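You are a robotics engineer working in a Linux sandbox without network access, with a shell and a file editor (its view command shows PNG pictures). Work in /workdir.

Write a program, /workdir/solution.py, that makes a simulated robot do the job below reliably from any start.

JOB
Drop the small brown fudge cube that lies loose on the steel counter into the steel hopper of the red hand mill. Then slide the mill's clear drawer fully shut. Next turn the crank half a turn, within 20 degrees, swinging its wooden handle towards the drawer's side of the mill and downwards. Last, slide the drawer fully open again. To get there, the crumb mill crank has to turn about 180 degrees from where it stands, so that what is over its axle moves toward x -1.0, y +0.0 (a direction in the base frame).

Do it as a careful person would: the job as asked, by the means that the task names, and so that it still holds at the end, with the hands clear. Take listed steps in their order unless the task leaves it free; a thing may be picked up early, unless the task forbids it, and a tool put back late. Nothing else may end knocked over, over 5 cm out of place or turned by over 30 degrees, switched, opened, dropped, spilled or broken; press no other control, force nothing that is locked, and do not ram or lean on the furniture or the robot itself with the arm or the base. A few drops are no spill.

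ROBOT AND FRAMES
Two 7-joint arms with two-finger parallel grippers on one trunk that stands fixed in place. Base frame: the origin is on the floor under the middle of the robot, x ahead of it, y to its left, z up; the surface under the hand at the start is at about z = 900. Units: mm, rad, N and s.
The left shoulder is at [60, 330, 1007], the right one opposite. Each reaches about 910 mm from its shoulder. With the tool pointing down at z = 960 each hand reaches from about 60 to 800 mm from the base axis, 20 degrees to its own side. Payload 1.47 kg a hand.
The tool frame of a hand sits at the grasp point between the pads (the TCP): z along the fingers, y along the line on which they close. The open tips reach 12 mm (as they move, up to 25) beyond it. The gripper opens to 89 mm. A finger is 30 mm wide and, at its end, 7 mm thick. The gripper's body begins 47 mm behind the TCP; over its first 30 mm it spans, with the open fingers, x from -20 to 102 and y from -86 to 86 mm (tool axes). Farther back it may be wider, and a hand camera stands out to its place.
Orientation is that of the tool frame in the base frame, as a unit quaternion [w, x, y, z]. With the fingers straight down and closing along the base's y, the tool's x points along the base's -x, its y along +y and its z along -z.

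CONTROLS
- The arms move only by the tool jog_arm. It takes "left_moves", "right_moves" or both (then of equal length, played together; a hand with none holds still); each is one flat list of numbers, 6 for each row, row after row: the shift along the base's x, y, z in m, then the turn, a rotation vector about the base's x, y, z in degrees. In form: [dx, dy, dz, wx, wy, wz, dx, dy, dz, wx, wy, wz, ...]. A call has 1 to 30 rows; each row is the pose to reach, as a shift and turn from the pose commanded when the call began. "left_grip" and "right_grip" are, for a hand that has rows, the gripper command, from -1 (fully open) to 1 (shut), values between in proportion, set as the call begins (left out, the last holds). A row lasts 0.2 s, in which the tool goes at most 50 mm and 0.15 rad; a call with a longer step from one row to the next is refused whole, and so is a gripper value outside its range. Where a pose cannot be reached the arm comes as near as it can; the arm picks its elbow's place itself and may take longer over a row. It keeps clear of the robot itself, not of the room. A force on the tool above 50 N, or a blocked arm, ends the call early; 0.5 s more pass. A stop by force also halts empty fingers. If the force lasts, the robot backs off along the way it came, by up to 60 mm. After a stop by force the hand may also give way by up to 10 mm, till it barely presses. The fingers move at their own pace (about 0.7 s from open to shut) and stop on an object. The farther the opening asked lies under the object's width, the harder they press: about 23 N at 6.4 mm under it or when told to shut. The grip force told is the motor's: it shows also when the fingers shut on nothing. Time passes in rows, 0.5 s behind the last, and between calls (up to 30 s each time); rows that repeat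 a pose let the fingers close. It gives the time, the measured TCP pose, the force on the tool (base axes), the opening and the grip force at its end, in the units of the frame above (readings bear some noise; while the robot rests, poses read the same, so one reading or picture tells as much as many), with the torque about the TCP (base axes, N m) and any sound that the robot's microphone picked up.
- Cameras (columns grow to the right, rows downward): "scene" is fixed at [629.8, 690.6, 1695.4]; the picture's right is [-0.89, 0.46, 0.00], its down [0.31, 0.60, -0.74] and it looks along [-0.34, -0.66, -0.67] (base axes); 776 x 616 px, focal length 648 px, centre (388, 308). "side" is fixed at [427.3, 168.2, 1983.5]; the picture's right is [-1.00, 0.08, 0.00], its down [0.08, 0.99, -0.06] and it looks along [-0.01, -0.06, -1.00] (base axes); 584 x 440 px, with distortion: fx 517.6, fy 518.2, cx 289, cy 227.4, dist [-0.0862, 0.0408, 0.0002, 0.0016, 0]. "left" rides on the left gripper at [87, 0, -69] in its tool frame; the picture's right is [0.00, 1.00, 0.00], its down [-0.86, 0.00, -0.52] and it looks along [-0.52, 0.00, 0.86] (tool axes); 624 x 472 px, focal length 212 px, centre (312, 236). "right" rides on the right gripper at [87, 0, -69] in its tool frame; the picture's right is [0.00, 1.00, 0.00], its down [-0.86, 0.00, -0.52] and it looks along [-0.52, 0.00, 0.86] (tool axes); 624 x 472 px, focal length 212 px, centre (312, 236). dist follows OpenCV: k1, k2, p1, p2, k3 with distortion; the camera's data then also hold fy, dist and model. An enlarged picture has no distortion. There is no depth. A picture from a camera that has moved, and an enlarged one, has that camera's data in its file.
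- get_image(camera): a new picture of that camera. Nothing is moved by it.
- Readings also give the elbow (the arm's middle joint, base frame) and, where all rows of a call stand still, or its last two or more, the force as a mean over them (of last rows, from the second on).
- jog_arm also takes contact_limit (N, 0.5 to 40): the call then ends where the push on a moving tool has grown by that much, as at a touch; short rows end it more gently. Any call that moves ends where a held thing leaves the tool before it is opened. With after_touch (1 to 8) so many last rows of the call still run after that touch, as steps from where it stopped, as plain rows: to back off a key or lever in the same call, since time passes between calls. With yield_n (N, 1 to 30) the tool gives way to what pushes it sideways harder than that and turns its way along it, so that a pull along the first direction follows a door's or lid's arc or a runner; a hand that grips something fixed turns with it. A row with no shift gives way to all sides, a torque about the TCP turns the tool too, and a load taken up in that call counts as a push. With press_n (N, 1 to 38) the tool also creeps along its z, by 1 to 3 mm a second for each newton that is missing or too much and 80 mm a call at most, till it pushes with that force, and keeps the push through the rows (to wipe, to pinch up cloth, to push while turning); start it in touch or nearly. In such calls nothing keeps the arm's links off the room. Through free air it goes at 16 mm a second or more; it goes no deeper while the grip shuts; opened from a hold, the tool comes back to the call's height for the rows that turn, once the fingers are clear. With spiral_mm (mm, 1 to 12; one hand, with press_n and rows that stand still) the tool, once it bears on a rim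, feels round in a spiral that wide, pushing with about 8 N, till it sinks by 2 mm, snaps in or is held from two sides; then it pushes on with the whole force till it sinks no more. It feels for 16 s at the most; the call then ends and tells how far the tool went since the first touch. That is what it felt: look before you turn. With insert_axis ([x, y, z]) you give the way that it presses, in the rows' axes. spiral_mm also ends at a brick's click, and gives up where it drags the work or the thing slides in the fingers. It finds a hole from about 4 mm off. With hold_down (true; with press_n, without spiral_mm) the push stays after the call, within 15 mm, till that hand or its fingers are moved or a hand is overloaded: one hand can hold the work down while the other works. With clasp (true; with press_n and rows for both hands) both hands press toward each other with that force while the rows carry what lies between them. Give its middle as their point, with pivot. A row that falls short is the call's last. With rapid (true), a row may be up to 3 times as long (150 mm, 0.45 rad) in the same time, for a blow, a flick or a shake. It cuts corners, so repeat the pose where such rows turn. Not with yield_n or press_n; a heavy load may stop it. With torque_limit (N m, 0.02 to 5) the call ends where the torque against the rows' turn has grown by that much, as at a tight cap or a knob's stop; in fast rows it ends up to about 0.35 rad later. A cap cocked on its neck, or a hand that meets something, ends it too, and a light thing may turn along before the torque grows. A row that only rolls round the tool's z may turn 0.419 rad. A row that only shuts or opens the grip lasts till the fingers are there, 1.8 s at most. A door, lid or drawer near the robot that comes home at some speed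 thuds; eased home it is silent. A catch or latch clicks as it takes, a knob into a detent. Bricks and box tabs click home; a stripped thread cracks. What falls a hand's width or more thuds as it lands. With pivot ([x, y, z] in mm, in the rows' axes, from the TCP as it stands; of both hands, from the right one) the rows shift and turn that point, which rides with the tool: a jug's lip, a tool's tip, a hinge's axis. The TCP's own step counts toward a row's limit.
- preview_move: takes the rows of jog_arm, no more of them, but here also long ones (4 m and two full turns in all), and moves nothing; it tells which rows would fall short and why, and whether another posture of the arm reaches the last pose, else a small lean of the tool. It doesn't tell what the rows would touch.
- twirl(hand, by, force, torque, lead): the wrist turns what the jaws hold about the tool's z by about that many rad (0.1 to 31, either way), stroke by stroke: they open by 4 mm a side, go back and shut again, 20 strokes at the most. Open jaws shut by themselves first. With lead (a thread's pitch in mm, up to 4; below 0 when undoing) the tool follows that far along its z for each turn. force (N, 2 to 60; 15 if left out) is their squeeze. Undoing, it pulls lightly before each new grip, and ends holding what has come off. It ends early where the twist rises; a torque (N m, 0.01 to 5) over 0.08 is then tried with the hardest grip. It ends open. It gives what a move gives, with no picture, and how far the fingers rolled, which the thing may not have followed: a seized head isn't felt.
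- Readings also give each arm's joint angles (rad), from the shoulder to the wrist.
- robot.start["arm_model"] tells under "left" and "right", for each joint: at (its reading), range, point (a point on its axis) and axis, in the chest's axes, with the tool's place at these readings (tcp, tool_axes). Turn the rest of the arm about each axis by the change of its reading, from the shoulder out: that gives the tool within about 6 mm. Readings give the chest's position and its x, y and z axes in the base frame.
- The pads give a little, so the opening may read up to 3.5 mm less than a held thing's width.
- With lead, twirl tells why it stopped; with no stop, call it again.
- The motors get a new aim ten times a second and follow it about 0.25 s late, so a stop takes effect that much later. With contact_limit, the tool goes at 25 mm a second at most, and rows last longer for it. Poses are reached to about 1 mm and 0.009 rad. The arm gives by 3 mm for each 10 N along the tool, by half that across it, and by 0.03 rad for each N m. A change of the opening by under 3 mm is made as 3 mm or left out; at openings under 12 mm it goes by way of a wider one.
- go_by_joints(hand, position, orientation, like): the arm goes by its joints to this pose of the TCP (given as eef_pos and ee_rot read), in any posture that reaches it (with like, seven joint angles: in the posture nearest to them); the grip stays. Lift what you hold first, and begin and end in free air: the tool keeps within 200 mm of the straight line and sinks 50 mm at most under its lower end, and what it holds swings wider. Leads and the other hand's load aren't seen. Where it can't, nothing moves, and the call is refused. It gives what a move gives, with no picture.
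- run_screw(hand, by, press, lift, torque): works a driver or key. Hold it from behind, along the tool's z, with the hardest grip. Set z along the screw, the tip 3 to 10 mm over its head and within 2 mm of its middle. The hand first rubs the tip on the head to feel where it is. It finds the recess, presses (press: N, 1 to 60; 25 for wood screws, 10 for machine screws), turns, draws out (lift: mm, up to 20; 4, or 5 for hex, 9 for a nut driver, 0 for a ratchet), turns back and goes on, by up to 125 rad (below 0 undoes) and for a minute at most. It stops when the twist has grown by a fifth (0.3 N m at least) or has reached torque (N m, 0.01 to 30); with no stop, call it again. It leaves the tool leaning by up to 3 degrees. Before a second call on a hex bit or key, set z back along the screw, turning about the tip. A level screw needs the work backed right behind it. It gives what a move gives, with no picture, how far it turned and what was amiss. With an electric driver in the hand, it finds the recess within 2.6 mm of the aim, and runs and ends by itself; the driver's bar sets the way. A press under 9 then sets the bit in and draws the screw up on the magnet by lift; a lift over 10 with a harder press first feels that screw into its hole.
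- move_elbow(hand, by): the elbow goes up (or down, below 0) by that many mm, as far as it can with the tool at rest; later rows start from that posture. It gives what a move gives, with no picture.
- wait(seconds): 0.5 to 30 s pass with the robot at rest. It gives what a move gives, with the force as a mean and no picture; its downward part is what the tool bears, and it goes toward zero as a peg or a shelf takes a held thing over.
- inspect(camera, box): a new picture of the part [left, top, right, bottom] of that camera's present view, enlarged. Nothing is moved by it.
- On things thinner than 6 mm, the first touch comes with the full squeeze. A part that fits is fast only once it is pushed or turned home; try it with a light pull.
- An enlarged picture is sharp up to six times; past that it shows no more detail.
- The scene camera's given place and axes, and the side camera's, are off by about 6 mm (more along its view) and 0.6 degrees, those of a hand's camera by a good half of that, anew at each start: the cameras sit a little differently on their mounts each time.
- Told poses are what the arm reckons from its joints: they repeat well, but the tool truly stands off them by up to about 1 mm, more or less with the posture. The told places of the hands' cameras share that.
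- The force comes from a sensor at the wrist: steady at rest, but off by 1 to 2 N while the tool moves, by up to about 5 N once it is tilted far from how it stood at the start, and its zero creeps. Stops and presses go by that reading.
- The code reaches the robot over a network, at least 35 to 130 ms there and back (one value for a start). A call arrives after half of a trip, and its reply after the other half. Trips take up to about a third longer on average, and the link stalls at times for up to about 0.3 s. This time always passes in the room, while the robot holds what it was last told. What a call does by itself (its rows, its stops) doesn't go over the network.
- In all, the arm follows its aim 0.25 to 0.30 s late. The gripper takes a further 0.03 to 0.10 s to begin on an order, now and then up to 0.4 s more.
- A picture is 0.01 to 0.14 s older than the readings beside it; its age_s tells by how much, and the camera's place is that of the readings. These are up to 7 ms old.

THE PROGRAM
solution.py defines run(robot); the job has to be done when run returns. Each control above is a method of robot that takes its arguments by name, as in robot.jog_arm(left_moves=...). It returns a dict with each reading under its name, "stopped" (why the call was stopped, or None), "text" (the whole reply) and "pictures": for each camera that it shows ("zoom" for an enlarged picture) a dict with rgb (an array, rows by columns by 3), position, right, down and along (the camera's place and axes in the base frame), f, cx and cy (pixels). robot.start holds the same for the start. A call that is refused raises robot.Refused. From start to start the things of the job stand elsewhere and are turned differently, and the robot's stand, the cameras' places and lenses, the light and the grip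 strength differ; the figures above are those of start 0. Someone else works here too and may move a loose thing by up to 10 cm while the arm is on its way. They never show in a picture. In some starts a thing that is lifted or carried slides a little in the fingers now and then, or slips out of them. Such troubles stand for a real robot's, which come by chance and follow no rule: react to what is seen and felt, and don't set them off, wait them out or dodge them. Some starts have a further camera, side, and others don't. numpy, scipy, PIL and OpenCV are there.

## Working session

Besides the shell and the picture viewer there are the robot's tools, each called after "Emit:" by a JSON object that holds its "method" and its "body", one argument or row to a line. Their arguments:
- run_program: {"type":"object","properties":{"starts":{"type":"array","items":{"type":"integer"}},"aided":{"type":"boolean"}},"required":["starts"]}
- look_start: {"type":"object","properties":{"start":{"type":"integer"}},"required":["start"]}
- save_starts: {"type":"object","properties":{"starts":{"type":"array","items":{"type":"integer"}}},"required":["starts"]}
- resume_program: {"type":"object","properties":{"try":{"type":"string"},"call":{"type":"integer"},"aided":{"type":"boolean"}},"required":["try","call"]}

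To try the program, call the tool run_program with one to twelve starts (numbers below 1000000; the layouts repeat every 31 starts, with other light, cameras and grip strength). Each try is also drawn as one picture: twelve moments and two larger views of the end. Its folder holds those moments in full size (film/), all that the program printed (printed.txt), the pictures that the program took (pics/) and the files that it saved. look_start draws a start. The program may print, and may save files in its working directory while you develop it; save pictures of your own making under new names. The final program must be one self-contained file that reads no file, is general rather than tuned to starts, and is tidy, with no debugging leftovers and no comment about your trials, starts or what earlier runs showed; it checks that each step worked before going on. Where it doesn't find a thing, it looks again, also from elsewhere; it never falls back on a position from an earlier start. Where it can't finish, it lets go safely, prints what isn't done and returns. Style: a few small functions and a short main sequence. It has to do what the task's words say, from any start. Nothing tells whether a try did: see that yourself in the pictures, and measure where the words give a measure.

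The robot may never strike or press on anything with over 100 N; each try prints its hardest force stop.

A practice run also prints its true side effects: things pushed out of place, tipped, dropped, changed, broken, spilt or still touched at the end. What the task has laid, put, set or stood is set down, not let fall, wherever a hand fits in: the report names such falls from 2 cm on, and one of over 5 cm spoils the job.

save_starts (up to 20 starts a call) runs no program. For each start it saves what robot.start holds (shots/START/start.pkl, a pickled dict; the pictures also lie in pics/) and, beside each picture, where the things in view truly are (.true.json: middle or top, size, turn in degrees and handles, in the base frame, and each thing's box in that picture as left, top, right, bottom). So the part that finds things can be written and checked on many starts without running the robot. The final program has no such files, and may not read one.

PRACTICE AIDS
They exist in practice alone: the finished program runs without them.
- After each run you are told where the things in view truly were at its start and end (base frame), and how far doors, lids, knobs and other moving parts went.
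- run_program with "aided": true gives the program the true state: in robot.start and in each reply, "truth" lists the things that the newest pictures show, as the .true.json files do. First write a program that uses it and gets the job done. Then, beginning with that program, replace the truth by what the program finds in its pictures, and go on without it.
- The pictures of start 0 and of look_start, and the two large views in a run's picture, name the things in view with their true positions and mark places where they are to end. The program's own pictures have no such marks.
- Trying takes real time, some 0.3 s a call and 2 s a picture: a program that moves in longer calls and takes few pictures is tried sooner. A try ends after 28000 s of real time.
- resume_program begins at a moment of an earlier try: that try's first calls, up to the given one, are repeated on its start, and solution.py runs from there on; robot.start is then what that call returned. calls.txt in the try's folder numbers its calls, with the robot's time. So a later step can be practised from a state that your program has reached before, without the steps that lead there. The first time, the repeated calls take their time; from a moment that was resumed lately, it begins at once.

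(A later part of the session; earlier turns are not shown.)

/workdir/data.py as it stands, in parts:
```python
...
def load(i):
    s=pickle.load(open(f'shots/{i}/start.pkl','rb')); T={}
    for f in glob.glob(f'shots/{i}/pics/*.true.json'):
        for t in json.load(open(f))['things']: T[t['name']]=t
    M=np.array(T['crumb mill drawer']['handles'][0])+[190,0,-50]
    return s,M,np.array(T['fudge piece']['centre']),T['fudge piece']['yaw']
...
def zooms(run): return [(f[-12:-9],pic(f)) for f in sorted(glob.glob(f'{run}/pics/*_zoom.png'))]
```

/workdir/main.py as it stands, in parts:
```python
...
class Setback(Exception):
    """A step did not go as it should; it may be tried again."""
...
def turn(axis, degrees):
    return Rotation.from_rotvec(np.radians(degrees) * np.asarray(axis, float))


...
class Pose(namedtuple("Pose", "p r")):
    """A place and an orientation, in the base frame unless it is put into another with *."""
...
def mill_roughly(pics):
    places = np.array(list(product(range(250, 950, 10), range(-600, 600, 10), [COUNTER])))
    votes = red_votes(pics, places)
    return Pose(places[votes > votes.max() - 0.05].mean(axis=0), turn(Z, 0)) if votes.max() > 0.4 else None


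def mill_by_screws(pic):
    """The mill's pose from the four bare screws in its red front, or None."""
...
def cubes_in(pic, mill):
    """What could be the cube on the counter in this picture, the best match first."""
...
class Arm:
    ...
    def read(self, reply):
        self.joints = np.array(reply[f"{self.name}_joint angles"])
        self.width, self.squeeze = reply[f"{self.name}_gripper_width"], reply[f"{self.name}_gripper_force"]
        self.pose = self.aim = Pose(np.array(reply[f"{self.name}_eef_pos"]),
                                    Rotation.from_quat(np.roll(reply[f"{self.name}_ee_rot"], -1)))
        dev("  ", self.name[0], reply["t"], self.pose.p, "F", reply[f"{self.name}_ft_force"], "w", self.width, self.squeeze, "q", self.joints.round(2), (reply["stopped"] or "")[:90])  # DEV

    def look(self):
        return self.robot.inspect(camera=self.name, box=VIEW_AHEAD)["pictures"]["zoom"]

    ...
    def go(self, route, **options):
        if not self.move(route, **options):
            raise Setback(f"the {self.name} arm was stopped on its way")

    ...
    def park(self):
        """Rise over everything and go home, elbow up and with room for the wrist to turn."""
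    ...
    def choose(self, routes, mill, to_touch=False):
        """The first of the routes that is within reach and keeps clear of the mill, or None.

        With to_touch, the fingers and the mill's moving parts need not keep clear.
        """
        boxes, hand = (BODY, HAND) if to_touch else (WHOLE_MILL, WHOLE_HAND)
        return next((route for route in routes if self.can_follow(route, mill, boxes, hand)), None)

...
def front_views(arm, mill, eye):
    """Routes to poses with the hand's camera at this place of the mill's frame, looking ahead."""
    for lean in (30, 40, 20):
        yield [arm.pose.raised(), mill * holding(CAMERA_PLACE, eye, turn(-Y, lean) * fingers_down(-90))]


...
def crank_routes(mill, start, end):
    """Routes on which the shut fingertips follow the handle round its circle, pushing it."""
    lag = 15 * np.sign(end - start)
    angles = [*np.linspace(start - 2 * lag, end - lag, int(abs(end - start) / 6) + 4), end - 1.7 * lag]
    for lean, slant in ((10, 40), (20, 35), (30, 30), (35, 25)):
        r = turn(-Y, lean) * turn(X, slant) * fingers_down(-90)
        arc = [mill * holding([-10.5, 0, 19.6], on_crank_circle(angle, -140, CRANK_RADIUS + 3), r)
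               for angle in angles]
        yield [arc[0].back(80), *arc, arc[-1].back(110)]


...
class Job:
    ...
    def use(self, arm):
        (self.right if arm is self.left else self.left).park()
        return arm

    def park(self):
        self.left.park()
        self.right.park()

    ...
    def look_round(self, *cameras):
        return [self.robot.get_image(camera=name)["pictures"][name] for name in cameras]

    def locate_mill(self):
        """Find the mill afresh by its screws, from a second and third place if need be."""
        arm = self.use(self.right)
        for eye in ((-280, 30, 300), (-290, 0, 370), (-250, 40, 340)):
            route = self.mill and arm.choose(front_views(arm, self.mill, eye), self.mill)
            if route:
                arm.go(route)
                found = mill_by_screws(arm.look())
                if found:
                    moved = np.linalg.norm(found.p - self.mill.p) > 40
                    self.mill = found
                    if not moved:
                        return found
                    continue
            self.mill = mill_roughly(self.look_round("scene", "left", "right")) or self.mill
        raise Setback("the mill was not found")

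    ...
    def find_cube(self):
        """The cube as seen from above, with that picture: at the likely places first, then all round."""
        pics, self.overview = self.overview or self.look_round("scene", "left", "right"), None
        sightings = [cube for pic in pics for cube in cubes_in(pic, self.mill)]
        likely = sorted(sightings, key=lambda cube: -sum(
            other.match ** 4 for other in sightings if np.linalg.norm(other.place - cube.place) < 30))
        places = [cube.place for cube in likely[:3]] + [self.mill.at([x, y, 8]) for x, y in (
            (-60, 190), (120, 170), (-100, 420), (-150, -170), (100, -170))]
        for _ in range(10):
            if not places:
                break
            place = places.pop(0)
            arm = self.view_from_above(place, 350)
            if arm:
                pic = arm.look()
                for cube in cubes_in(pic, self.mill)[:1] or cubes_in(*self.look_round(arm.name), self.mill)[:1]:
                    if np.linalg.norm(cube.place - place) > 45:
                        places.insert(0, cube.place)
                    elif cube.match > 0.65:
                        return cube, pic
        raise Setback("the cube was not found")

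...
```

```bash
cd /workdir && cat rep.py && python rep.py 013 7 14 20 16
```

```text
import sys,glob,re,os
for d in sorted(glob.glob(f'runs/{sys.argv[1]}_*'),key=lambda d:int(d.split('start')[1])):
    if len(sys.argv)>2 and d.split('start')[1] not in sys.argv[2:]: continue
    print('==',d); prev=''; out=[]
    for l in open(d+'/log.txt'):
        l=l.rstrip()
        if l.startswith('  '):
            w=re.search(r' w (\S+) (\S+)',l); F=re.search(r'F (\[.*?\])',l).group(1)
            if 'stopped in' in l and not abs(float(w.group(1))-25)<1: out.append('\n  STOP '+l[3:40]+F+l[l.index('stopped in'):][:75]+'\n')
            elif 10<float(w.group(1))<24 : out.append(f'w{w.group(1)}/{w.group(2)}')
            elif float(w.group(1))<1 and max(map(abs,eval(F)))>2.5: out.append('F'+F.replace(' ',''))
        elif l.startswith('!!'): out.append('\n  '+l+'\n')
        elif l.startswith('cubes'): out.append('c'+' '.join(re.findall(r'\((0\.\d+),',l)[:2]))
        elif l.startswith('mill'): out.append('m'+l[7:11])
        else: out.append(re.sub(r'\s+',' ',l))
    print(' | '.join(out))
== runs/013_start7
m0.33 | c0.92 0.4 | c0.42 | c0.61 0.59 | c0.92 0.67 | grasp right [734.9 -93.9 937.4] [ 0.34 -0.32 -0.88] [0.94 0.12 0.32] | c0.95 | carry [ 719.3 -230.6 1117.5] [ 0.49 0.07 -0.87] [0.86 0.13 0.5 ] | w22.0/4.6 | w22.0/4.6 | w22.0/4.7 | hopper 630 | 
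  !! shut_drawer: the mill was not found
 | m0.26 | drawer miss 4.1 True | m0.36 | crank 0.81 -4 | F[3.5,1.1,0.9] | F[-0.9,0.1,3.2] | crank 0.8 178 | m0.35 | drawer miss 3.4 True
== runs/013_start14
m0.35 | c0.92 0.69 | c0.79 0.75 | c0.68 0.67 | c0.93 | grasp left [503.5 228.3 926.5] [ 0. 0. -1.] [-0.31 -0.95 -0. ] | c0.93 | carry [ 522.2 23.9 1119.4] [ 0.22 -0.14 -0.97] [ 0.42 -0.88 0.22] | w20.5/0.0 | w19.5/0.1 | w18.3/0.1 | w14.3/0.0 | w20.5/0.1 | w13.6/0.0 | w19.5/0.1 | w12.4/0.1 | w18.3/0.0 | 
  !! feed_hopper: the fingers missed the cube
 | w18.3/0.1 | w18.3/0.0 | m0.36 | w18.3/0.1 | hopper 16 | c0.93 0.4 | c0.52 0.36 | c | w18.3/0.0 | c0.92 0.22 | grasp left [532.3 175.4 928.7] [ 0.17 -0.04 -0.98] [ 0.96 -0.24 0.17] | c0.92 | carry [ 521.5 24. 1119.4] [ 0.22 -0.14 -0.97] [ 0.97 -0.05 0.22] | 
  STOP l 65.7 [532.  175.6 927.9] F [-0.1, 0[-0.1, 0.0, -0.1]stopped in row 3 (left hand): the held thing left the tool; the commanded p
 | w21.7/2.8 | w21.7/2.1 | hopper 707 | m0.36 | drawer miss 4.3 True | m0.36 | crank 0.87 -2 | crank 0.84 178 | m0.35 | drawer miss 0.2 True
== runs/013_start16
m0.33 | c0.74 0.39 | c0.49 | c0.45 | c0.9 | grasp left [617.3 236.3 930.7] [ 0.13 0.11 -0.98] [ 0.64 -0.77 -0. ] | c0.88 0.33 | carry [ 572.8 20.8 1119.4] [ 0.22 -0.13 -0.97] [ 0.46 -0.86 0.22] | w20.0/0.0 | w19.2/0.0 | w19.2/0.1 | w14.0/0.1 | w20.0/0.0 | w13.3/0.1 | w19.2/0.0 | w13.3/0.0 | w19.2/0.1 | 
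  !! feed_hopper: the fingers missed the cube
 | w19.2/0.0 | w19.2/0.1 | m0.34 | w19.2/0.1 | hopper 0 | c0.75 0.36 | c0.79 0.78 | c0.32 | w19.2/0.1 | c0.91 | grasp left [553. 238. 928.7] [-0.08 0.15 -0.98] [ 0.46 -0.87 -0.17] | c0.87 | carry [ 572.6 20.3 1119.4] [ 0.22 -0.13 -0.97] [ 0.46 -0.86 0.22] | w21.6/2.8 | 
  STOP l 68.9 [ 562.4  146.9 1188. ] F [-0.2[-0.2, -0.5, -0.4]stopped in row 14 (left hand): the held thing left the tool; the commanded 
 | 
  !! feed_hopper: the left arm was stopped on its way
 | w20.0/0.2 | m0.35 | w20.0/0.0 | hopper 0 | c0.79 0.39 | c0.8 0.77 | c0.33 | w20.0/0.1 | c0.92 0.43 | grasp left [806. 197.4 934.3] [ 0.24 -0.29 -0.93] [ 0.17 -0.93 0.34] | c0.9 0.35 | carry [ 572.4 21.3 1119.4] [ 0.22 -0.13 -0.97] [ 0.46 -0.86 0.22] | w20.0/0.1 | w19.2/0.0 | w19.2/0.0 | w15.6/2.3 | w20.3/0.0 | w15.6/3.6 | w15.6/3.4 | w15.6/3.4 | w23.1/0.0 | w23.1/0.1 | w23.1/0.1 | hopper 708 | w23.1/0.0 | m0.34 | drawer miss 3.8 True | m0.35 | crank 0.83 0 | F[-1.5,-0.1,-2.8] | crank 0.75 178 | F[-1.4,-0.3,-2.6] | m0.35 | drawer miss -0.0 True
== runs/013_start20
m0.32 | c0.84 0.48 | c0.5 0.5 | c0.74 0.67 | c0.93 0.3 | grasp left [464.7 178.2 930.5] [-0.43 -0.48 -0.77] [-0.51 -0.57 0.64] | c0.93 | carry [ 575.7 66.3 1119.4] [ 0.23 -0.12 -0.97] [-0.82 -0.55 -0.13] | w19.9/0.1 | w19.9/0.2 | w18.8/0.1 | w14.1/0.1 | w19.9/0.0 | w14.1/0.1 | w19.9/0.1 | w12.7/0.1 | w18.8/0.0 | 
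  !! feed_hopper: the fingers missed the cube
 | w18.8/0.1 | w18.8/0.1 | m0.35 | w18.8/0.1 | hopper 7 | c0.86 0.46 | c0.49 0.47 | c | w18.8/0.1 | c0.93 | grasp left [400.1 164.6 932.9] [ 0.01 -0.24 -0.97] [ 0.75 -0.64 0.17] | c0.89 | carry [ 575.7 66.5 1119.4] [ 0.23 -0.12 -0.97] [ 0.86 -0.44 0.26] | w22.4/5.2 | w22.4/4.9 | w22.4/5.3 | hopper 607 | m0.34 | drawer miss 0.6 True | m0.34 | crank 0.77 2 | crank 0.75 178 | m0.34 | drawer miss 0.7 True
```

```bash
cd /workdir && sed -n 315,390p main.py
```

```text
        steps = steps_along([self.aim, *route], step)
        for first in range(0, len(steps), 30):
            rows = steps[first:first + 30]
            options[f"{self.name}_moves"] = [float(v) for row in rows for v in np.r_[
                (row.p - self.aim.p) / 1000, (row.r * self.aim.r.inv()).as_rotvec(degrees=True)]]
            reply = self.robot.jog_arm(**options)
            self.read(reply)
            if reply["stopped"] or np.linalg.norm(self.pose.p - rows[-1].p) > 5:
                return False
            self.aim = rows[-1]
        return True

    def go(self, route, **options):
        if not self.move(route, **options):
            raise Setback(f"the {self.name} arm was stopped on its way")

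    def grip(self, opening):
        self.move([self.aim] * 3, opening=opening)

    def holds(self):
        return self.squeeze > 1.2 and self.width > 10

    def park(self):
        """Rise over everything and go home, elbow up and with room for the wrist to turn."""
        if self.pose.p[2] < TRAVEL_HEIGHT - 10:
            upright = -self.pose.r.apply(Z)[2]
            self.move([self.aim.back((TRAVEL_HEIGHT - self.pose.p[2]) / max(upright, 0.5))])
        if np.linalg.norm(self.pose.p - self.home.p) > 10 or abs(self.joints[6] + 1.57) > 0.5:
            self.read(self.robot.go_by_joints(
                hand=self.name, position=self.home.p.tolist(),
                orientation=np.roll(self.home.r.as_quat(), 1).tolist(), like=[0, -0.4, 0, 1.4, 0, 2.2, -1.57]))

    def linkage(self, joints):
        """The tool's pose, and a point on each joint's axis with its direction."""
        turns = Rotation.from_rotvec(self.axes * (joints - self.model_angles)[:, None]).as_matrix()
        r, shift, points, axes = np.eye(3), np.zeros(3), [], []
        for joint_turn, point, axis in zip(turns, self.points, self.axes):
            points.append(r @ point + shift)
            axes.append(r @ axis)
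            r, shift = r @ joint_turn, shift + r @ (point - joint_turn @ point)
        return Pose(shift, Rotation.from_matrix(r)) * self.model_tool, np.array(points), np.array(axes)

    def solve(self, pose, joints):
        """Joint angles near the given ones that reach the pose with some to spare, or None."""
        for _ in range(12):
            tool, points, axes = self.linkage(joints)
            error = np.r_[(pose.p - tool.p) / 300, (pose.r * tool.r.inv()).as_rotvec()]
            if np.linalg.norm(error) < 0.003:
                spare = min((joints - self.ranges[:, 0]).min(), (self.ranges[:, 1] - joints).min())
                straight = joints[3] < 0.6 or joints[5] < 0.25
                return joints if spare > 0.15 and not straight else None
            jacobian = np.c_[np.cross(axes, tool.p - points) / 300, axes].T
            joints = joints + jacobian.T @ np.linalg.solve(jacobian @ jacobian.T + 1e-3 * np.eye(6), error)
        return None

    def can_follow(self, route, mill, boxes, hand):
        if any(np.linalg.norm(pose.back(WRIST_SETBACK).p - self.points[0]) > WRIST_REACH for pose in route):
            return False
        joints = self.joints
        for pose in steps_along([self.pose, *route], 30):
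            joints = self.solve(pose, joints)
            if joints is None:
                return False
            points = self.linkage(joints)[1]
            forearm = np.c_[np.linspace(points[3], points[5], 6), np.full(6, 55)]
            if gap_to(mill, boxes, np.vstack([balls_at(pose, hand), forearm])) < 3:
                return False
        return True

    def choose(self, routes, mill, to_touch=False):
        """The first of the routes that is within reach and keeps clear of the mill, or None.

        With to_touch, the fingers and the mill's moving parts need not keep clear.
        """
        boxes, hand = (BODY, HAND) if to_touch else (WHOLE_MILL, WHOLE_HAND)
        return next((route for route in routes if self.can_follow(route, mill, boxes, hand)), None)
```

```bash
cd /workdir && ls runs/013_start14 runs/013_start14/pics; cat runs/013_start14/printed.txt; head -60 runs/013_start14/log.txt | cut -c1-220
```

```text
runs/013_start14:
calls.txt
film
film.png
log.txt
pics
printed.txt
solution.py

runs/013_start14/pics:
000_left.json
000_left.png
000_right.json
000_right.png
000_scene.json
000_scene.png
000_side.json
000_side.png
005_zoom.json
005_zoom.png
010_zoom.json
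010_zoom.png
012_zoom.json
012_zoom.png
034_zoom.json
034_zoom.png
039_zoom.json
039_zoom.png
040_scene.json
040_scene.png
041_left.json
041_left.png
042_right.json
042_right.png
044_zoom.json
044_zoom.png
047_zoom.json
047_zoom.png
058_zoom.json
058_zoom.png
061_zoom.json
061_zoom.png
072_zoom.json
072_zoom.png
075_zoom.json
075_zoom.png
086_zoom.json
086_zoom.png
089_zoom.json
089_zoom.png
feed_hopper: the fingers missed the cube
Done.
   l 0.0 [ 281.   153.7 1329.6] F [0.0, 0.0, 0.0] w 88.7 0.0 q [ 0.87 -0.23 -0.13  1.14 -0.04  2.23 -2.43] 
   r 0.0 [ 306.3  -92.9 1330. ] F [0.0, 0.0, 0.0] w 88.7 0.1 q [ 0.48 -0.01  0.28  0.9   0.    2.25 -2.38] 
   l 2.0 [ 299.7  330.1 1299.7] F [0.2, -0.1, 0.0] w 88.7 0.1 q [ 0.03 -0.45 -0.01  1.44 -0.01  2.15 -1.56] 
   r 3.8 [ 299.7 -330.5 1299.8] F [0.2, 0.0, 0.1] w 88.7 0.1 q [ 0.02 -0.45 -0.01  1.44 -0.01  2.15 -1.56] 
   r 6.4 [ 274.9  -37.1 1140.1] F [0.5, -0.5, -0.7] w 88.7 0.0 q [ 0.04 -0.92  0.72  2.21  0.25  1.26 -0.93] 
mill [[0.35, 526.27, 21.19, 902.41, 0.0]]
cubes [(0.92, [499.0, 231.0, 911.0], 164, 16), (0.69, [480.0, -385.0, 911.0], 132, 16), (0.35, [880.0, 42.0, 911.0], 112, 16)]
cubes [(0.79, [502.0, 232.0, 908.0], 64, 22), (0.75, [957.0, 34.0, 908.0], 48, 22), (0.73, [957.0, -35.0, 908.0], 72, 22)]
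cubes [(0.68, [954.0, 29.0, 908.0], 24, 22), (0.67, [954.0, 98.0, 908.0], 20, 22), (0.61, [501.0, 227.0, 911.0], 92, 16)]
   r 7.8 [ 246.5  -36.9 1190.3] F [0.5, -0.3, -0.7] w 88.7 0.1 q [ 0.05 -0.92  0.68  2.05  0.23  1.42 -0.93] 
   r 9.4 [ 299.7 -330.8 1300.2] F [-0.1, 0.1, 0.4] w 88.7 0.0 q [ 0.02 -0.45 -0.01  1.44 -0.    2.15 -1.57] 
   l 12.3 [ 513.   291.3 1192.2] F [-0.3, -0.3, -0.1] w 88.7 0.1 q [ 0.09  0.02 -0.    1.36  0.    1.76 -1.71] 
cubes [(0.93, [503.0, 228.0, 908.0], 72, 22)]
grasp left [503.5 228.3 926.5] [ 0.  0. -1.] [-0.31 -0.95 -0.  ]
   l 16.4 [ 504.1  227.7 1012.5] F [-0.2, 0.0, -0.1] w 37.5 0.1 q [ 0.16 -0.07  0.07  1.99  0.01  1.23 -1.67] 
cubes [(0.93, [503.0, 229.0, 911.0], 160, 16)]
carry [ 522.2   23.9 1119.4] [ 0.22 -0.14 -0.97] [ 0.42 -0.88  0.22]
   l 21.4 [503.4 228.5 926.4] F [-0.2, 0.1, 0.0] w 37.5 0.0 q [ 0.16 -0.    0.07  2.16  0.    0.98 -1.67] 
   l 22.8 [503.4 228.5 926.4] F [-0.1, 0.0, -0.1] w 20.5 0.0 q [ 0.16 -0.    0.07  2.16  0.    0.98 -1.67] 
   l 24.2 [503.4 228.5 926.4] F [-0.1, 0.1, 0.0] w 26.4 0.1 q [ 0.16 -0.    0.07  2.16  0.    0.98 -1.67] 
   l 25.6 [503.4 228.5 926.4] F [-0.1, 0.0, 0.0] w 19.5 0.1 q [ 0.16 -0.    0.07  2.16  0.    0.98 -1.67] 
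   l 27.0 [503.4 228.5 926.4] F [-0.3, 0.1, -0.1] w 25.7 0.1 q [ 0.16 -0.    0.07  2.16  0.    0.98 -1.67] 
   l 28.3 [503.4 228.5 926.4] F [-0.2, 0.0, 0.0] w 18.3 0.1 q [ 0.16 -0.    0.07  2.16  0.    0.98 -1.67] 
   l 29.7 [503.4 228.5 926.4] F [-0.2, 0.0, 0.1] w 24.5 0.0 q [ 0.16 -0.    0.07  2.16  0.    0.98 -1.67] 
   l 31.1 [503.4 228.5 926.4] F [-0.2, 0.0, 0.0] w 14.3 0.0 q [ 0.16 -0.    0.07  2.16  0.    0.98 -1.67] 
   l 32.5 [503.4 228.5 926.4] F [-0.1, 0.0, 0.0] w 20.5 0.1 q [ 0.16 -0.    0.07  2.16  0.    0.98 -1.67] 
   l 33.9 [503.4 228.5 926.4] F [-0.2, 0.0, 0.0] w 13.6 0.0 q [ 0.16 -0.    0.07  2.16  0.    0.98 -1.67] 
   l 35.2 [503.4 228.5 926.4] F [-0.2, 0.0, 0.2] w 19.5 0.1 q [ 0.16 -0.    0.07  2.16  0.    0.98 -1.67] 
   l 36.4 [503.4 228.5 926.4] F [-0.2, 0.1, 0.0] w 12.4 0.1 q [ 0.16 -0.    0.07  2.16  0.    0.98 -1.67] 
   l 37.8 [503.4 228.5 926.4] F [-0.2, 0.0, 0.1] w 18.3 0.0 q [ 0.16 -0.    0.07  2.16  0.    0.98 -1.67] 
!! feed_hopper: the fingers missed the cube
   l 39.8 [ 503.1  228.4 1189.9] F [0.0, 0.0, -0.4] w 18.3 0.1 q [ 0.16  0.01  0.07  1.38  0.    1.75 -1.66] 
   l 41.1 [ 299.5  330.3 1300.5] F [-0.4, 0.4, -0.1] w 18.3 0.0 q [ 0.02 -0.45 -0.01  1.44 -0.    2.15 -1.56] 
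   r 43.7 [ 281.4  -34.8 1140.1] F [0.2, -0.3, -0.6] w 88.7 0.0 q [ 0.04 -0.88  0.72  2.19  0.23  1.26 -0.93] 
mill [[0.36, 525.56, 21.28, 902.45, -0.1]]
   r 44.8 [ 252.4  -35.2 1189.5] F [0.3, -0.5, -0.5] w 88.7 0.1 q [ 0.04 -0.9   0.68  2.04  0.22  1.42 -0.93] 
   r 46.4 [ 300.6 -330.4 1299.7] F [0.0, 0.0, 0.1] w 88.7 0.1 q [ 0.02 -0.45 -0.02  1.44  0.    2.15 -1.56] 
   l 49.8 [ 518.3   83.2 1191.6] F [0.0, 0.1, 0.0] w 18.3 0.1 q [ 0.25  0.32  0.35  0.98 -0.11  1.86 -0.9 ] 
hopper 16
cubes [(0.93, [528.0, 177.0, 911.0], 168, 16), (0.4, [932.0, 40.0, 911.0], 96, 16), (0.34, [933.0, 108.0, 911.0], 112, 16)]
cubes [(0.52, [968.0, 97.0, 908.0], 48, 22), (0.36, [946.0, 38.0, 908.0], 16, 22), (0.29, [744.0, -29.0, 911.0], 164, 16)]
cubes []
   l 52.7 [ 547.5  234.8 1190.8] F [-0.1, 0.0, -0.1] w 18.3 0.0 q [-0.03  0.2   0.28  1.15 -0.06  1.81 -1.65] 
cubes [(0.92, [533.0, 175.0, 908.0], 76, 22), (0.22, [750.0, 99.0, 911.0], 164, 16)]
grasp left [532.3 175.4 928.7] [ 0.17 -0.04 -0.98] [ 0.96 -0.24  0.17]
   l 58.8 [ 519.   178.5 1011.6] F [-0.4, 0.1, 0.0] w 37.5 0.0 q [ 0.04 -0.11  0.26  2.08  0.03  1.    0.05] 
cubes [(0.92, [532.0, 176.0, 908.0], 76, 22)]
carry [ 521.5   24.  1119.4] [ 0.22 -0.14 -0.97] [ 0.97 -0.05  0.22]
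   l 63.7 [532.  175.6 927.9] F [-0.3, 0.0, -0.2] w 37.5 0.1 q [ 0.05  0.02  0.27  2.18 -0.02  0.77  0.08] 
   l 65.7 [532.  175.6 927.9] F [-0.1, 0.0, -0.1] w 21.7 2.7 q [ 0.05  0.02  0.27  2.19 -0.02  0.77  0.08] stopped in row 3 (left hand): the held thing left the tool; the commanded pose is now the 
   l 70.1 [ 512.    29.3 1188.3] F [0.3, -0.1, -0.1] w 21.7 2.8 q [ 0.2   0.08  0.42  1.4  -0.04  1.41  0.55] 
   l 73.5 [ 520.8   24.3 1118.8] F [-0.2, 0.0, -0.4] w 21.7 2.1 q [ 0.19  0.05  0.41  1.63 -0.03  1.2   0.54] 
   l 74.9 [ 520.9   24.3 1119.2] F [-0.3, 0.1, -0.2] w 29.1 0.1 q [ 0.19  0.05  0.41  1.63 -0.03  1.2   0.54] 
   l 75.9 [ 511.8   29.5 1187.8] F [-0.1, -0.1, -0.4] w 29.1 0.0 q [ 0.2   0.07  0.41  1.41 -0.04  1.4   0.55] 
   l 78.9 [ 518.6   82.8 1191.5] F [0.1, -0.1, -0.3] w 29.1 0.1 q [ 0.16  0.32  0.48  1.01 -0.15  1.84 -0.88] 
hopper 707
   l 80.6 [ 300.   331.1 1300.4] F [0.0, 0.5, -0.1] w 29.1 0.0 q [ 0.03 -0.45 -0.02  1.44 -0.01  2.15 -1.56] 
   r 83.3 [ 279.1  -34.5 1139.7] F [-0.3, -0.3, -0.4] w 88.7 0.0 q [ 0.03 -0.9   0.73  2.19  0.25  1.26 -0.93] 
mill [[0.36, 525.73, 20.7, 902.81, -0.0]]
   r 85.1 [257.3  21.  983.2] F [-0.1, -0.8, -0.7] w 24.5 0.1 q [ 0.04 -1.    1.18  2.51  0.38  0.82 -0.66] 
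```

```bash
cd /workdir && grep -n -B8 -A6 'mill was not found' runs/013_start7/log.txt | cut -c1-220; cat runs/013_start7/calls.txt | sed -n 1,50p | cut -c1-160
```

```text
16-   r 21.6 [732.9 -95.2 938.1] F [0.1, 0.4, -0.2] w 38.0 0.0 q [ 0.48  0.78 -0.03  1.1  -0.48  1.13  0.58] 
17-   r 23.3 [732.8 -95.2 938.1] F [0.1, 0.3, 0.0] w 22.0 4.6 q [ 0.48  0.78 -0.03  1.1  -0.48  1.13  0.58] 
18-   r 27.5 [ 699.3 -232.7 1182.3] F [0.2, 0.2, -0.4] w 22.0 4.6 q [ 0.1   0.22  0.06  1.35 -0.01  1.05  0.01] 
19-   r 30.9 [ 719.3 -230.6 1117.7] F [0.0, 0.0, -0.4] w 22.0 4.7 q [ 0.1   0.26  0.06  1.48 -0.02  0.88  0.01] 
20-   r 32.3 [ 719.3 -230.5 1117.7] F [0.2, 0.3, -0.3] w 29.6 0.0 q [ 0.1   0.27  0.06  1.48 -0.02  0.88  0.01] 
21-   r 33.2 [ 698.7 -233.4 1182.5] F [0.4, 0.0, -0.2] w 29.6 0.0 q [ 0.1   0.22  0.06  1.35 -0.02  1.05  0.01] 
22-   r 35.5 [ 698.5 -281.3 1190.4] F [0.4, 0.3, -0.2] w 29.6 0.0 q [ 0.02  0.6   0.13  0.62 -0.06  1.66 -0.92] 
23-hopper 630
24:!! shut_drawer: the mill was not found
25-   r 39.6 [ 300.4 -330.  1299.9] F [0.1, 0.3, -0.1] w 29.6 0.1 q [ 0.04 -0.45 -0.02  1.44 -0.01  2.15 -1.56] 
26-   r 42.6 [ 488.7 -253.7 1141. ] F [0.3, 0.1, -0.3] w 29.6 0.0 q [ 0.03 -0.53  0.15  2.22 -0.02  0.93 -1.38] 
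27-mill [[0.26, 728.74, -229.7, 904.13, 0.18]]
28-   r 44.3 [ 461.3 -217.9  982.3] F [0.3, -0.2, 0.0] w 24.4 0.1 q [-0.26 -0.62  0.68  2.7  -0.34  0.43 -0.78] 
29-   r 46.9 [ 488.9 -229.2  948.8] F [0.4, 0.2, -0.1] w 24.4 0.2 q [-0.48 -0.5   0.82  2.68 -0.48  0.28 -0.67] 
30-   r 52.0 [ 580.5 -229.1  948.2] F [0.3, 0.3, -0.4] w 24.4 0.0 q [-1.14 -0.21  1.37  2.37 -0.81  0.31 -0.48] 
1 2.1 s go_by_joints
2 4.0 s go_by_joints
3 6.3 s jog_arm
4 6.3 s inspect
5 9.9 s jog_arm
6 9.9 s inspect
7 16.1 s jog_arm
8 16.2 s inspect
9 21.6 s jog_arm
10 23.3 s jog_arm
11 27.5 s jog_arm
12 30.9 s jog_arm
13 32.3 s jog_arm
14 33.2 s jog_arm
15 35.5 s jog_arm
16 35.6 s inspect
17 35.7 s get_image
18 35.8 s get_image
19 36.0 s get_image
20 36.2 s get_image
21 36.3 s get_image
22 36.4 s get_image
23 36.6 s get_image
24 36.6 s get_image
25 36.7 s get_image
26 39.6 s go_by_joints
27 42.6 s jog_arm
28 42.6 s inspect
29 44.3 s jog_arm
30 46.9 s jog_arm
31 52.0 s jog_arm
32 57.6 s jog_arm
33 58.8 s jog_arm
34 60.5 s jog_arm
35 62.9 s jog_arm
36 62.9 s inspect
37 65.2 s jog_arm
38 65.3 s inspect
39 67.7 s jog_arm
40 71.5 s jog_arm
41 78.1 s jog_arm
42 84.6 s jog_arm
43 87.0 s jog_arm
44 89.0 s jog_arm
45 91.2 s jog_arm
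46 91.2 s inspect
47 94.0 s jog_arm
48 94.1 s inspect
49 96.2 s jog_arm
50 98.5 s jog_arm
```

```bash
cd /workdir && cat t8.py; python t8.py runs/013_start14 000_scene 010 012 039 2>&1 | tail -3; cat data.py; ls runs | wc -l; ls runs | tail -40
```

```text
from data import *; import sys
run=sys.argv[1]; ids=sys.argv[2:]
ims=[cv2.imread(glob.glob(f'{run}/pics/{int(i):03d}_*.png')[0]) for i in ids]
ims=[cv2.resize(i,(624,472)) for i in ims]
while len(ims)%3: ims.append(np.zeros_like(ims[0]))
cv2.imwrite('v/a.png',np.vstack([np.hstack(ims[k:k+3]) for k in range(0,len(ims),3)]))
    ims=[cv2.imread(glob.glob(f'{run}/pics/{int(i):03d}_*.png')[0]) for i in ids]
                                            ~~~^^^
ValueError: invalid literal for int() with base 10: '000_scene'
import pickle, json, glob, numpy as np
def load(i):
    s=pickle.load(open(f'shots/{i}/start.pkl','rb')); T={}
    for f in glob.glob(f'shots/{i}/pics/*.true.json'):
        for t in json.load(open(f))['things']: T[t['name']]=t
    M=np.array(T['crumb mill drawer']['handles'][0])+[190,0,-50]
    return s,M,np.array(T['fudge piece']['centre']),T['fudge piece']['yaw']
import cv2, os
def pic(path):
    d=json.load(open(path[:-4]+'.json')); p={k:(np.array(v) if isinstance(v,list) else v) for k,v in d.items()}
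    p['rgb']=cv2.imread(path)[:,:,::-1].copy(); return p
def zooms(run): return [(f[-12:-9],pic(f)) for f in sorted(glob.glob(f'{run}/pics/*_zoom.png'))]
38
003_start0
004_start0
005_start0
006_start0
007_start0
008_start0
009_start0
010_start0
011_start1
011_start10
011_start12
011_start14
011_start16
011_start2
011_start3
011_start4
011_start5
011_start7
011_start8
011_start9
012_start1
012_start10
012_start12
012_start14
012_start2
012_start4
012_start5
012_start7
013_start1
013_start11
013_start13
013_start14
013_start16
013_start19
013_start20
013_start3
013_start7
013_start9
```

```bash
cd /workdir && python t8.py runs/013_start14 40 10 12 39 44 47 && python - <<'E'
import re,glob
# all candidates of zoom pictures
for d in sorted(glob.glob('runs/01[23]_*')):
    prev=''
    for l in open(d+'/log.txt'):
        if l.startswith('cubes') and prev.startswith('  '):
            print(d[5:], l.strip()[:170])
        prev=l
E
```

```text
Traceback (most recent call last):
  File "<stdin>", line 5, in <module>
FileNotFoundError: [Errno 2] No such file or directory: 'runs/012_start1/log.txt'
```

View /workdir/v/a.png

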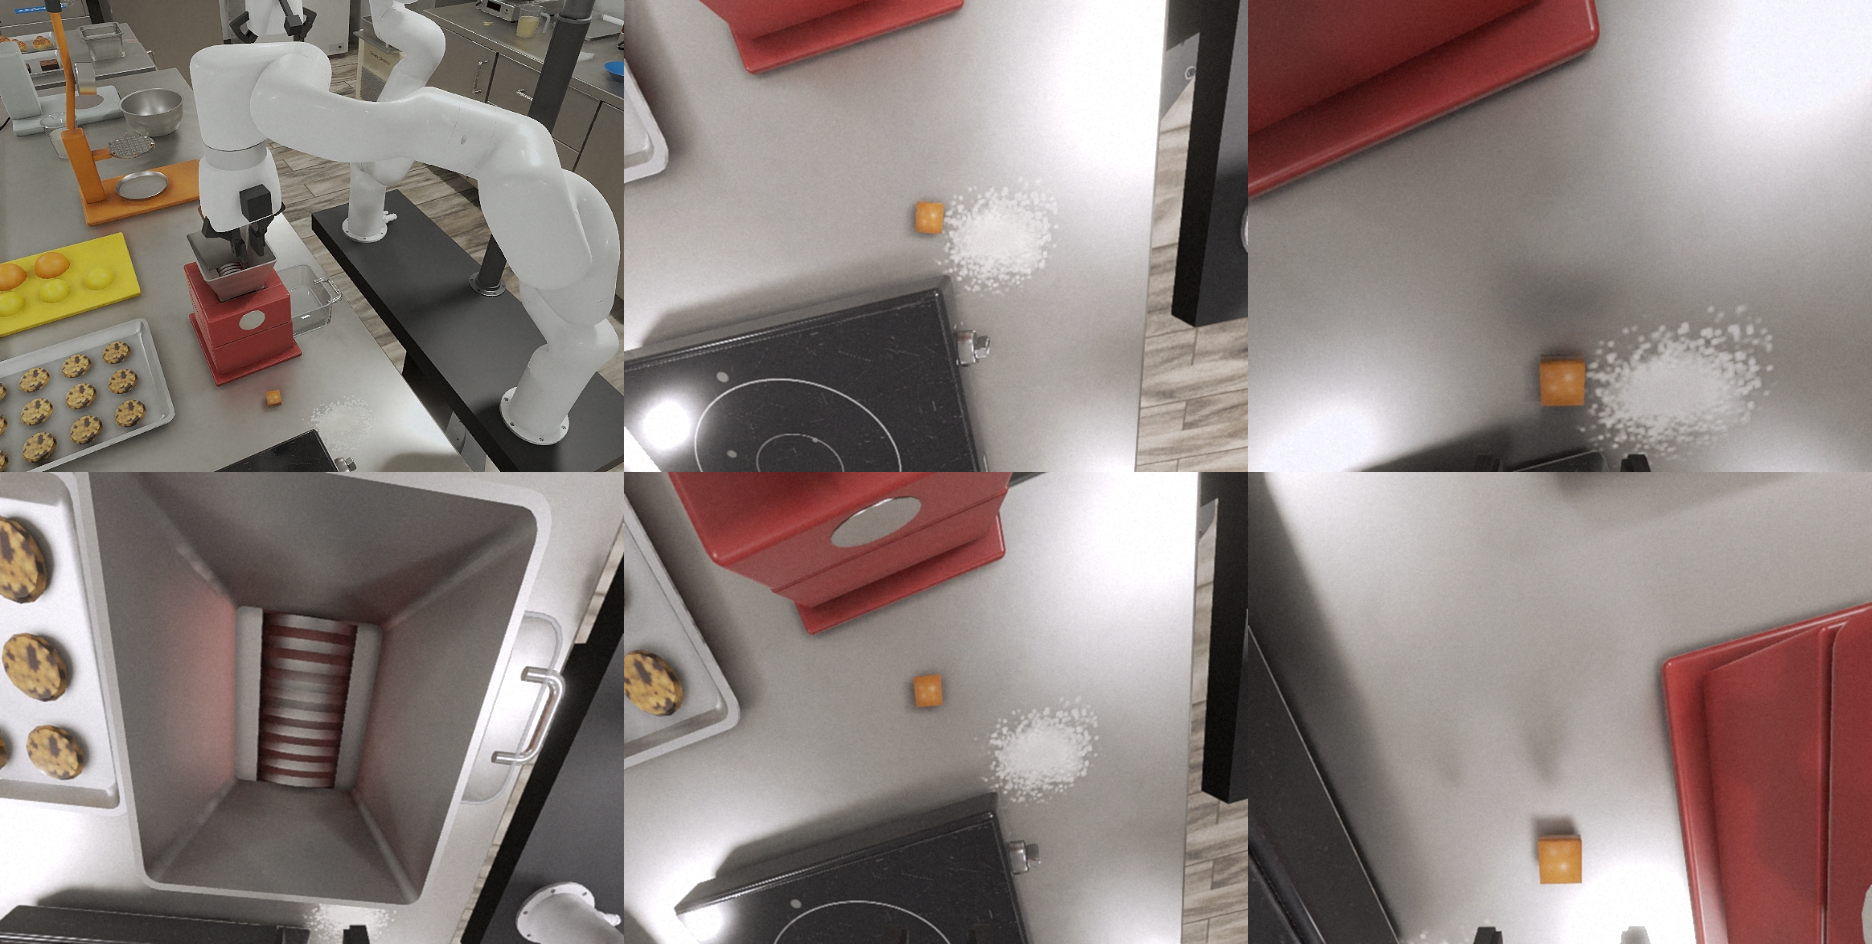

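```bash
cd /workdir && cat > t20.py <<'E'
from data import *
import main as m, sys, re
m.dev=lambda *a:None
cub=[];oth=[]
for d in sorted(glob.glob('runs/01[123]_*')):
    s=int(d.split('start')[1]); _,M,C,_=load(s)
    mill=m.Pose(M,m.turn(m.Z,0))
    for n,p in zooms(d):
        if p['along'][2]>-0.75: continue
        cs=m.cubes_in(p,mill)
        print(d[5:],n,round(p['position'][2]),[(round(float(c.match),2),(c.place-M)[:2].round().tolist()) for c in cs[:3]], 'true',(C-M)[:2].round()) if cs else None
E
python t20.py; rm -f log.txt
```

```text
012_start1 010 1259 [(0.91, [-192.0, 183.0])] true [-194.  180.]
012_start1 029 1260 [(0.61, [424.0, -55.0]), (0.59, [424.0, 12.0]), (0.56, [226.0, -51.0])] true [-194.  180.]
012_start1 034 1258 [(0.96, [-30.0, 122.0])] true [-194.  180.]
012_start1 051 1259 [(0.62, [428.0, 13.0]), (0.6, [424.0, -54.0]), (0.53, [227.0, -49.0])] true [-194.  180.]
012_start10 010 1259 [(0.94, [-86.0, 389.0])] true [-85. 384.]
012_start10 013 1081 [(0.77, [-87.0, 384.0])] true [-85. 384.]
012_start12 010 1262 [(0.95, [7.0, 137.0])] true [  4. 141.]
012_start12 012 1109 [(0.93, [8.0, 143.0])] true [  4. 141.]
012_start12 027 1260 [(0.59, [425.0, -61.0]), (0.59, [424.0, 6.0]), (0.53, [357.0, -60.0])] true [  4. 141.]
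012_start14 010 1263 [(0.93, [-26.0, 208.0])] true [-27. 208.]
012_start14 013 1082 [(0.92, [-26.0, 208.0])] true [-27. 208.]
012_start14 031 1259 [(0.93, [-26.0, 208.0])] true [-27. 208.]
012_start14 034 1081 [(0.93, [-26.0, 208.0])] true [-27. 208.]
012_start14 052 1261 [(0.93, [-26.0, 208.0])] true [-27. 208.]
012_start14 055 1081 [(0.92, [-26.0, 209.0])] true [-27. 208.]
012_start14 073 1261 [(0.92, [-26.0, 208.0])] true [-27. 208.]
012_start14 076 1081 [(0.92, [-26.0, 209.0])] true [-27. 208.]
012_start14 093 1260 [(0.93, [-26.0, 209.0])] true [-27. 208.]
012_start14 096 1080 [(0.93, [-26.0, 208.0])] true [-27. 208.]
012_start2 010 1259 [(0.95, [25.0, 145.0])] true [ 27. 150.]
012_start2 013 1080 [(0.93, [30.0, 153.0])] true [ 27. 150.]
012_start2 029 1261 [(0.61, [356.0, -54.0]), (0.57, [222.0, -53.0]), (0.54, [288.0, -54.0])] true [ 27. 150.]
012_start4 010 1259 [(0.93, [-89.0, 348.0])] true [-88. 340.]
012_start4 013 1081 [(0.94, [-90.0, 346.0])] true [-88. 340.]
012_start5 010 1271 [(0.94, [144.0, 164.0])] true [146. 163.]
012_start5 012 1106 [(0.94, [144.0, 163.0])] true [146. 163.]
012_start5 034 1261 [(0.93, [-47.0, 210.0])] true [146. 163.]
012_start5 037 1080 [(0.94, [-47.0, 208.0])] true [146. 163.]
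012_start5 057 1262 [(0.95, [-47.0, 211.0])] true [146. 163.]
012_start5 060 1097 [(0.93, [-47.0, 210.0])] true [146. 163.]
012_start5 081 1259 [(0.95, [7.0, 131.0])] true [146. 163.]
012_start5 084 1107 [(0.92, [5.0, 128.0])] true [146. 163.]
012_start7 048 1271 [(0.51, [225.0, -52.0])] true [  5. 130.]
013_start1 009 1259 [(0.91, [-192.0, 182.0])] true [-194.  180.]
013_start1 013 1065 [(0.84, [-195.0, 182.0])] true [-194.  180.]
013_start1 024 1258 [(0.62, [424.0, 12.0]), (0.58, [423.0, -55.0]), (0.54, [435.0, 80.0])] true [-194.  180.]
013_start11 010 1260 [(0.94, [168.0, 172.0])] true [163. 171.]
013_start11 013 1080 [(0.94, [166.0, 172.0])] true [163. 171.]
013_start13 009 1260 [(0.94, [-179.0, 94.0])] true [-179.   94.]
013_start13 012 1082 [(0.85, [-179.0, 94.0])] true [-179.   94.]
013_start14 010 1261 [(0.93, [-27.0, 208.0])] true [-27. 208.]
013_start14 012 1082 [(0.93, [-27.0, 209.0])] true [-27. 208.]
013_start14 044 1259 [(0.92, [3.0, 155.0])] true [-27. 208.]
013_start14 047 1094 [(0.92, [2.0, 156.0])] true [-27. 208.]
013_start16 010 1261 [(0.9, [40.0, 218.0])] true [ 39. 223.]
013_start16 012 1081 [(0.88, [37.0, 226.0])] true [ 39. 223.]
013_start16 039 1261 [(0.84, [-32.0, 233.0]), (0.59, [428.0, -59.0]), (0.59, [428.0, 10.0])] true [ 39. 223.]
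013_start16 044 1261 [(0.91, [-27.0, 218.0])] true [ 39. 223.]
013_start16 047 1066 [(0.87, [-25.0, 223.0])] true [ 39. 223.]
013_start16 060 1261 [(0.59, [428.0, -58.0]), (0.58, [427.0, 11.0])] true [ 39. 223.]
013_start16 065 1278 [(0.92, [229.0, 177.0])] true [ 39. 223.]
013_start16 068 1105 [(0.9, [232.0, 184.0])] true [ 39. 223.]
013_start16 089 1259 [(0.61, [428.0, 10.0]), (0.6, [429.0, -58.0]), (0.5, [439.0, 80.0])] true [ 39. 223.]
013_start19 010 1262 [(0.94, [-95.0, 134.0])] true [-97. 132.]
013_start19 012 1106 [(0.94, [-94.0, 130.0])] true [-97. 132.]
013_start19 023 1260 [(0.67, [419.0, 9.0]), (0.63, [419.0, -57.0]), (0.52, [285.0, -54.0])] true [-97. 132.]
013_start20 010 1260 [(0.93, [-117.0, 106.0])] true [-115.  104.]
013_start20 012 1104 [(0.93, [-115.0, 107.0])] true [-115.  104.]
013_start20 044 1259 [(0.93, [-182.0, 92.0])] true [-115.  104.]
013_start20 047 1097 [(0.89, [-184.0, 90.0])] true [-115.  104.]
013_start3 010 1260 [(0.93, [-148.0, 102.0])] true [-154.  103.]
013_start3 012 1104 [(0.91, [-147.0, 103.0])] true [-154.  103.]
013_start3 023 1260 [(0.53, [426.0, 68.0])] true [-154.  103.]
013_start7 010 1103 [(0.95, [4.0, 128.0])] true [  5. 130.]
013_start9 010 1258 [(0.93, [-120.0, 97.0])] true [-119.   98.]
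013_start9 012 1107 [(0.92, [-120.0, 98.0])] true [-119.   98.]
013_start9 023 1260 [(0.51, [223.0, -53.0])] true [-119.   98.]
```

```bash
cd /workdir && python - <<'E'
s=open('main.py').read()
old=s[s.index("        arm = self.use(self.right)\n        for eye in ((-280"):s.index('        raise Setback("the mill was not found")')]
new='''        arm = self.use(self.right)
        for eye in ((-280, 30, 300), (-290, 0, 370), (-250, 40, 340)):
            route = self.mill and arm.choose_or_park(lambda: front_views(arm, self.mill, eye), self.mill)
            if route:
                arm.go(route)
                found = mill_by_screws(arm.look())
                if found:
                    moved = np.linalg.norm(found.p - self.mill.p) > 40
                    self.mill = found
                    if not moved:
                        return found
                    continue
            self.mill = mill_roughly(self.look_round("scene", "left", "right")) or self.mill
'''
new='''        arm = self.right
        for eye in ((-280, 30, 300), (-290, 0, 370), (-250, 40, 340)):
            self.park()
            route = self.mill and arm.choose(front_views(arm, self.mill, eye), self.mill)
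            if route:
                arm.go(route)
                expected, found = self.mill, mill_by_screws(arm.look())
                self.mill = found or expected
                if found and np.linalg.norm(found.p - expected.p) < 40:
                    return found
                if found:
                    continue
            self.mill = mill_roughly(self.look_round("scene", "left", "right")) or self.mill
'''
new='''        for eye in ((-280, 30, 300), (-290, 0, 370), (-250, 40, 340)):
            self.park()
            expected, found = self.mill, None
            route = expected and self.right.choose(front_views(self.right, expected, eye), expected)
            if route:
                self.right.go(route)
                found = mill_by_screws(self.right.look())
            self.mill = found or mill_roughly(self.look_round("scene", "left", "right")) or expected
            if found and np.linalg.norm(found.p - expected.p) < 40:
                return found
'''
s=s.replace(old,new)
s=s.replace("elif cube.match > 0.65:","elif cube.match > 0.77:")
s=s.replace("angles = [*np.linspace(start - 2 * lag, end - lag, int(abs(end - start) / 6) + 4), end - 1.7 * lag]",
            "angles = [*np.linspace(start - 2 * lag, end - 0.8 * lag, int(abs(end - start) / 6) + 4), end - 1.6 * lag]")
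open('main.py','w').write(s)
E
python -c "import main" && cp main.py solution.py; grep -n "def locate_mill" -A16 main.py
```

```text
522:    def locate_mill(self):
523-        """Find the mill afresh by its screws, from a second and third place if need be."""
524-        for eye in ((-280, 30, 300), (-290, 0, 370), (-250, 40, 340)):
525-            self.park()
526-            expected, found = self.mill, None
527-            route = expected and self.right.choose(front_views(self.right, expected, eye), expected)
528-            if route:
529-                self.right.go(route)
530-                found = mill_by_screws(self.right.look())
531-            self.mill = found or mill_roughly(self.look_round("scene", "left", "right")) or expected
532-            if found and np.linalg.norm(found.p - expected.p) < 40:
533-                return found
534-        raise Setback("the mill was not found")
535-
536-    def view_from_above(self, place, distance):
537-        for arm in self.nearest_first(place):
538-            route = arm.choose(top_views(arm, place, distance), self.mill)
```

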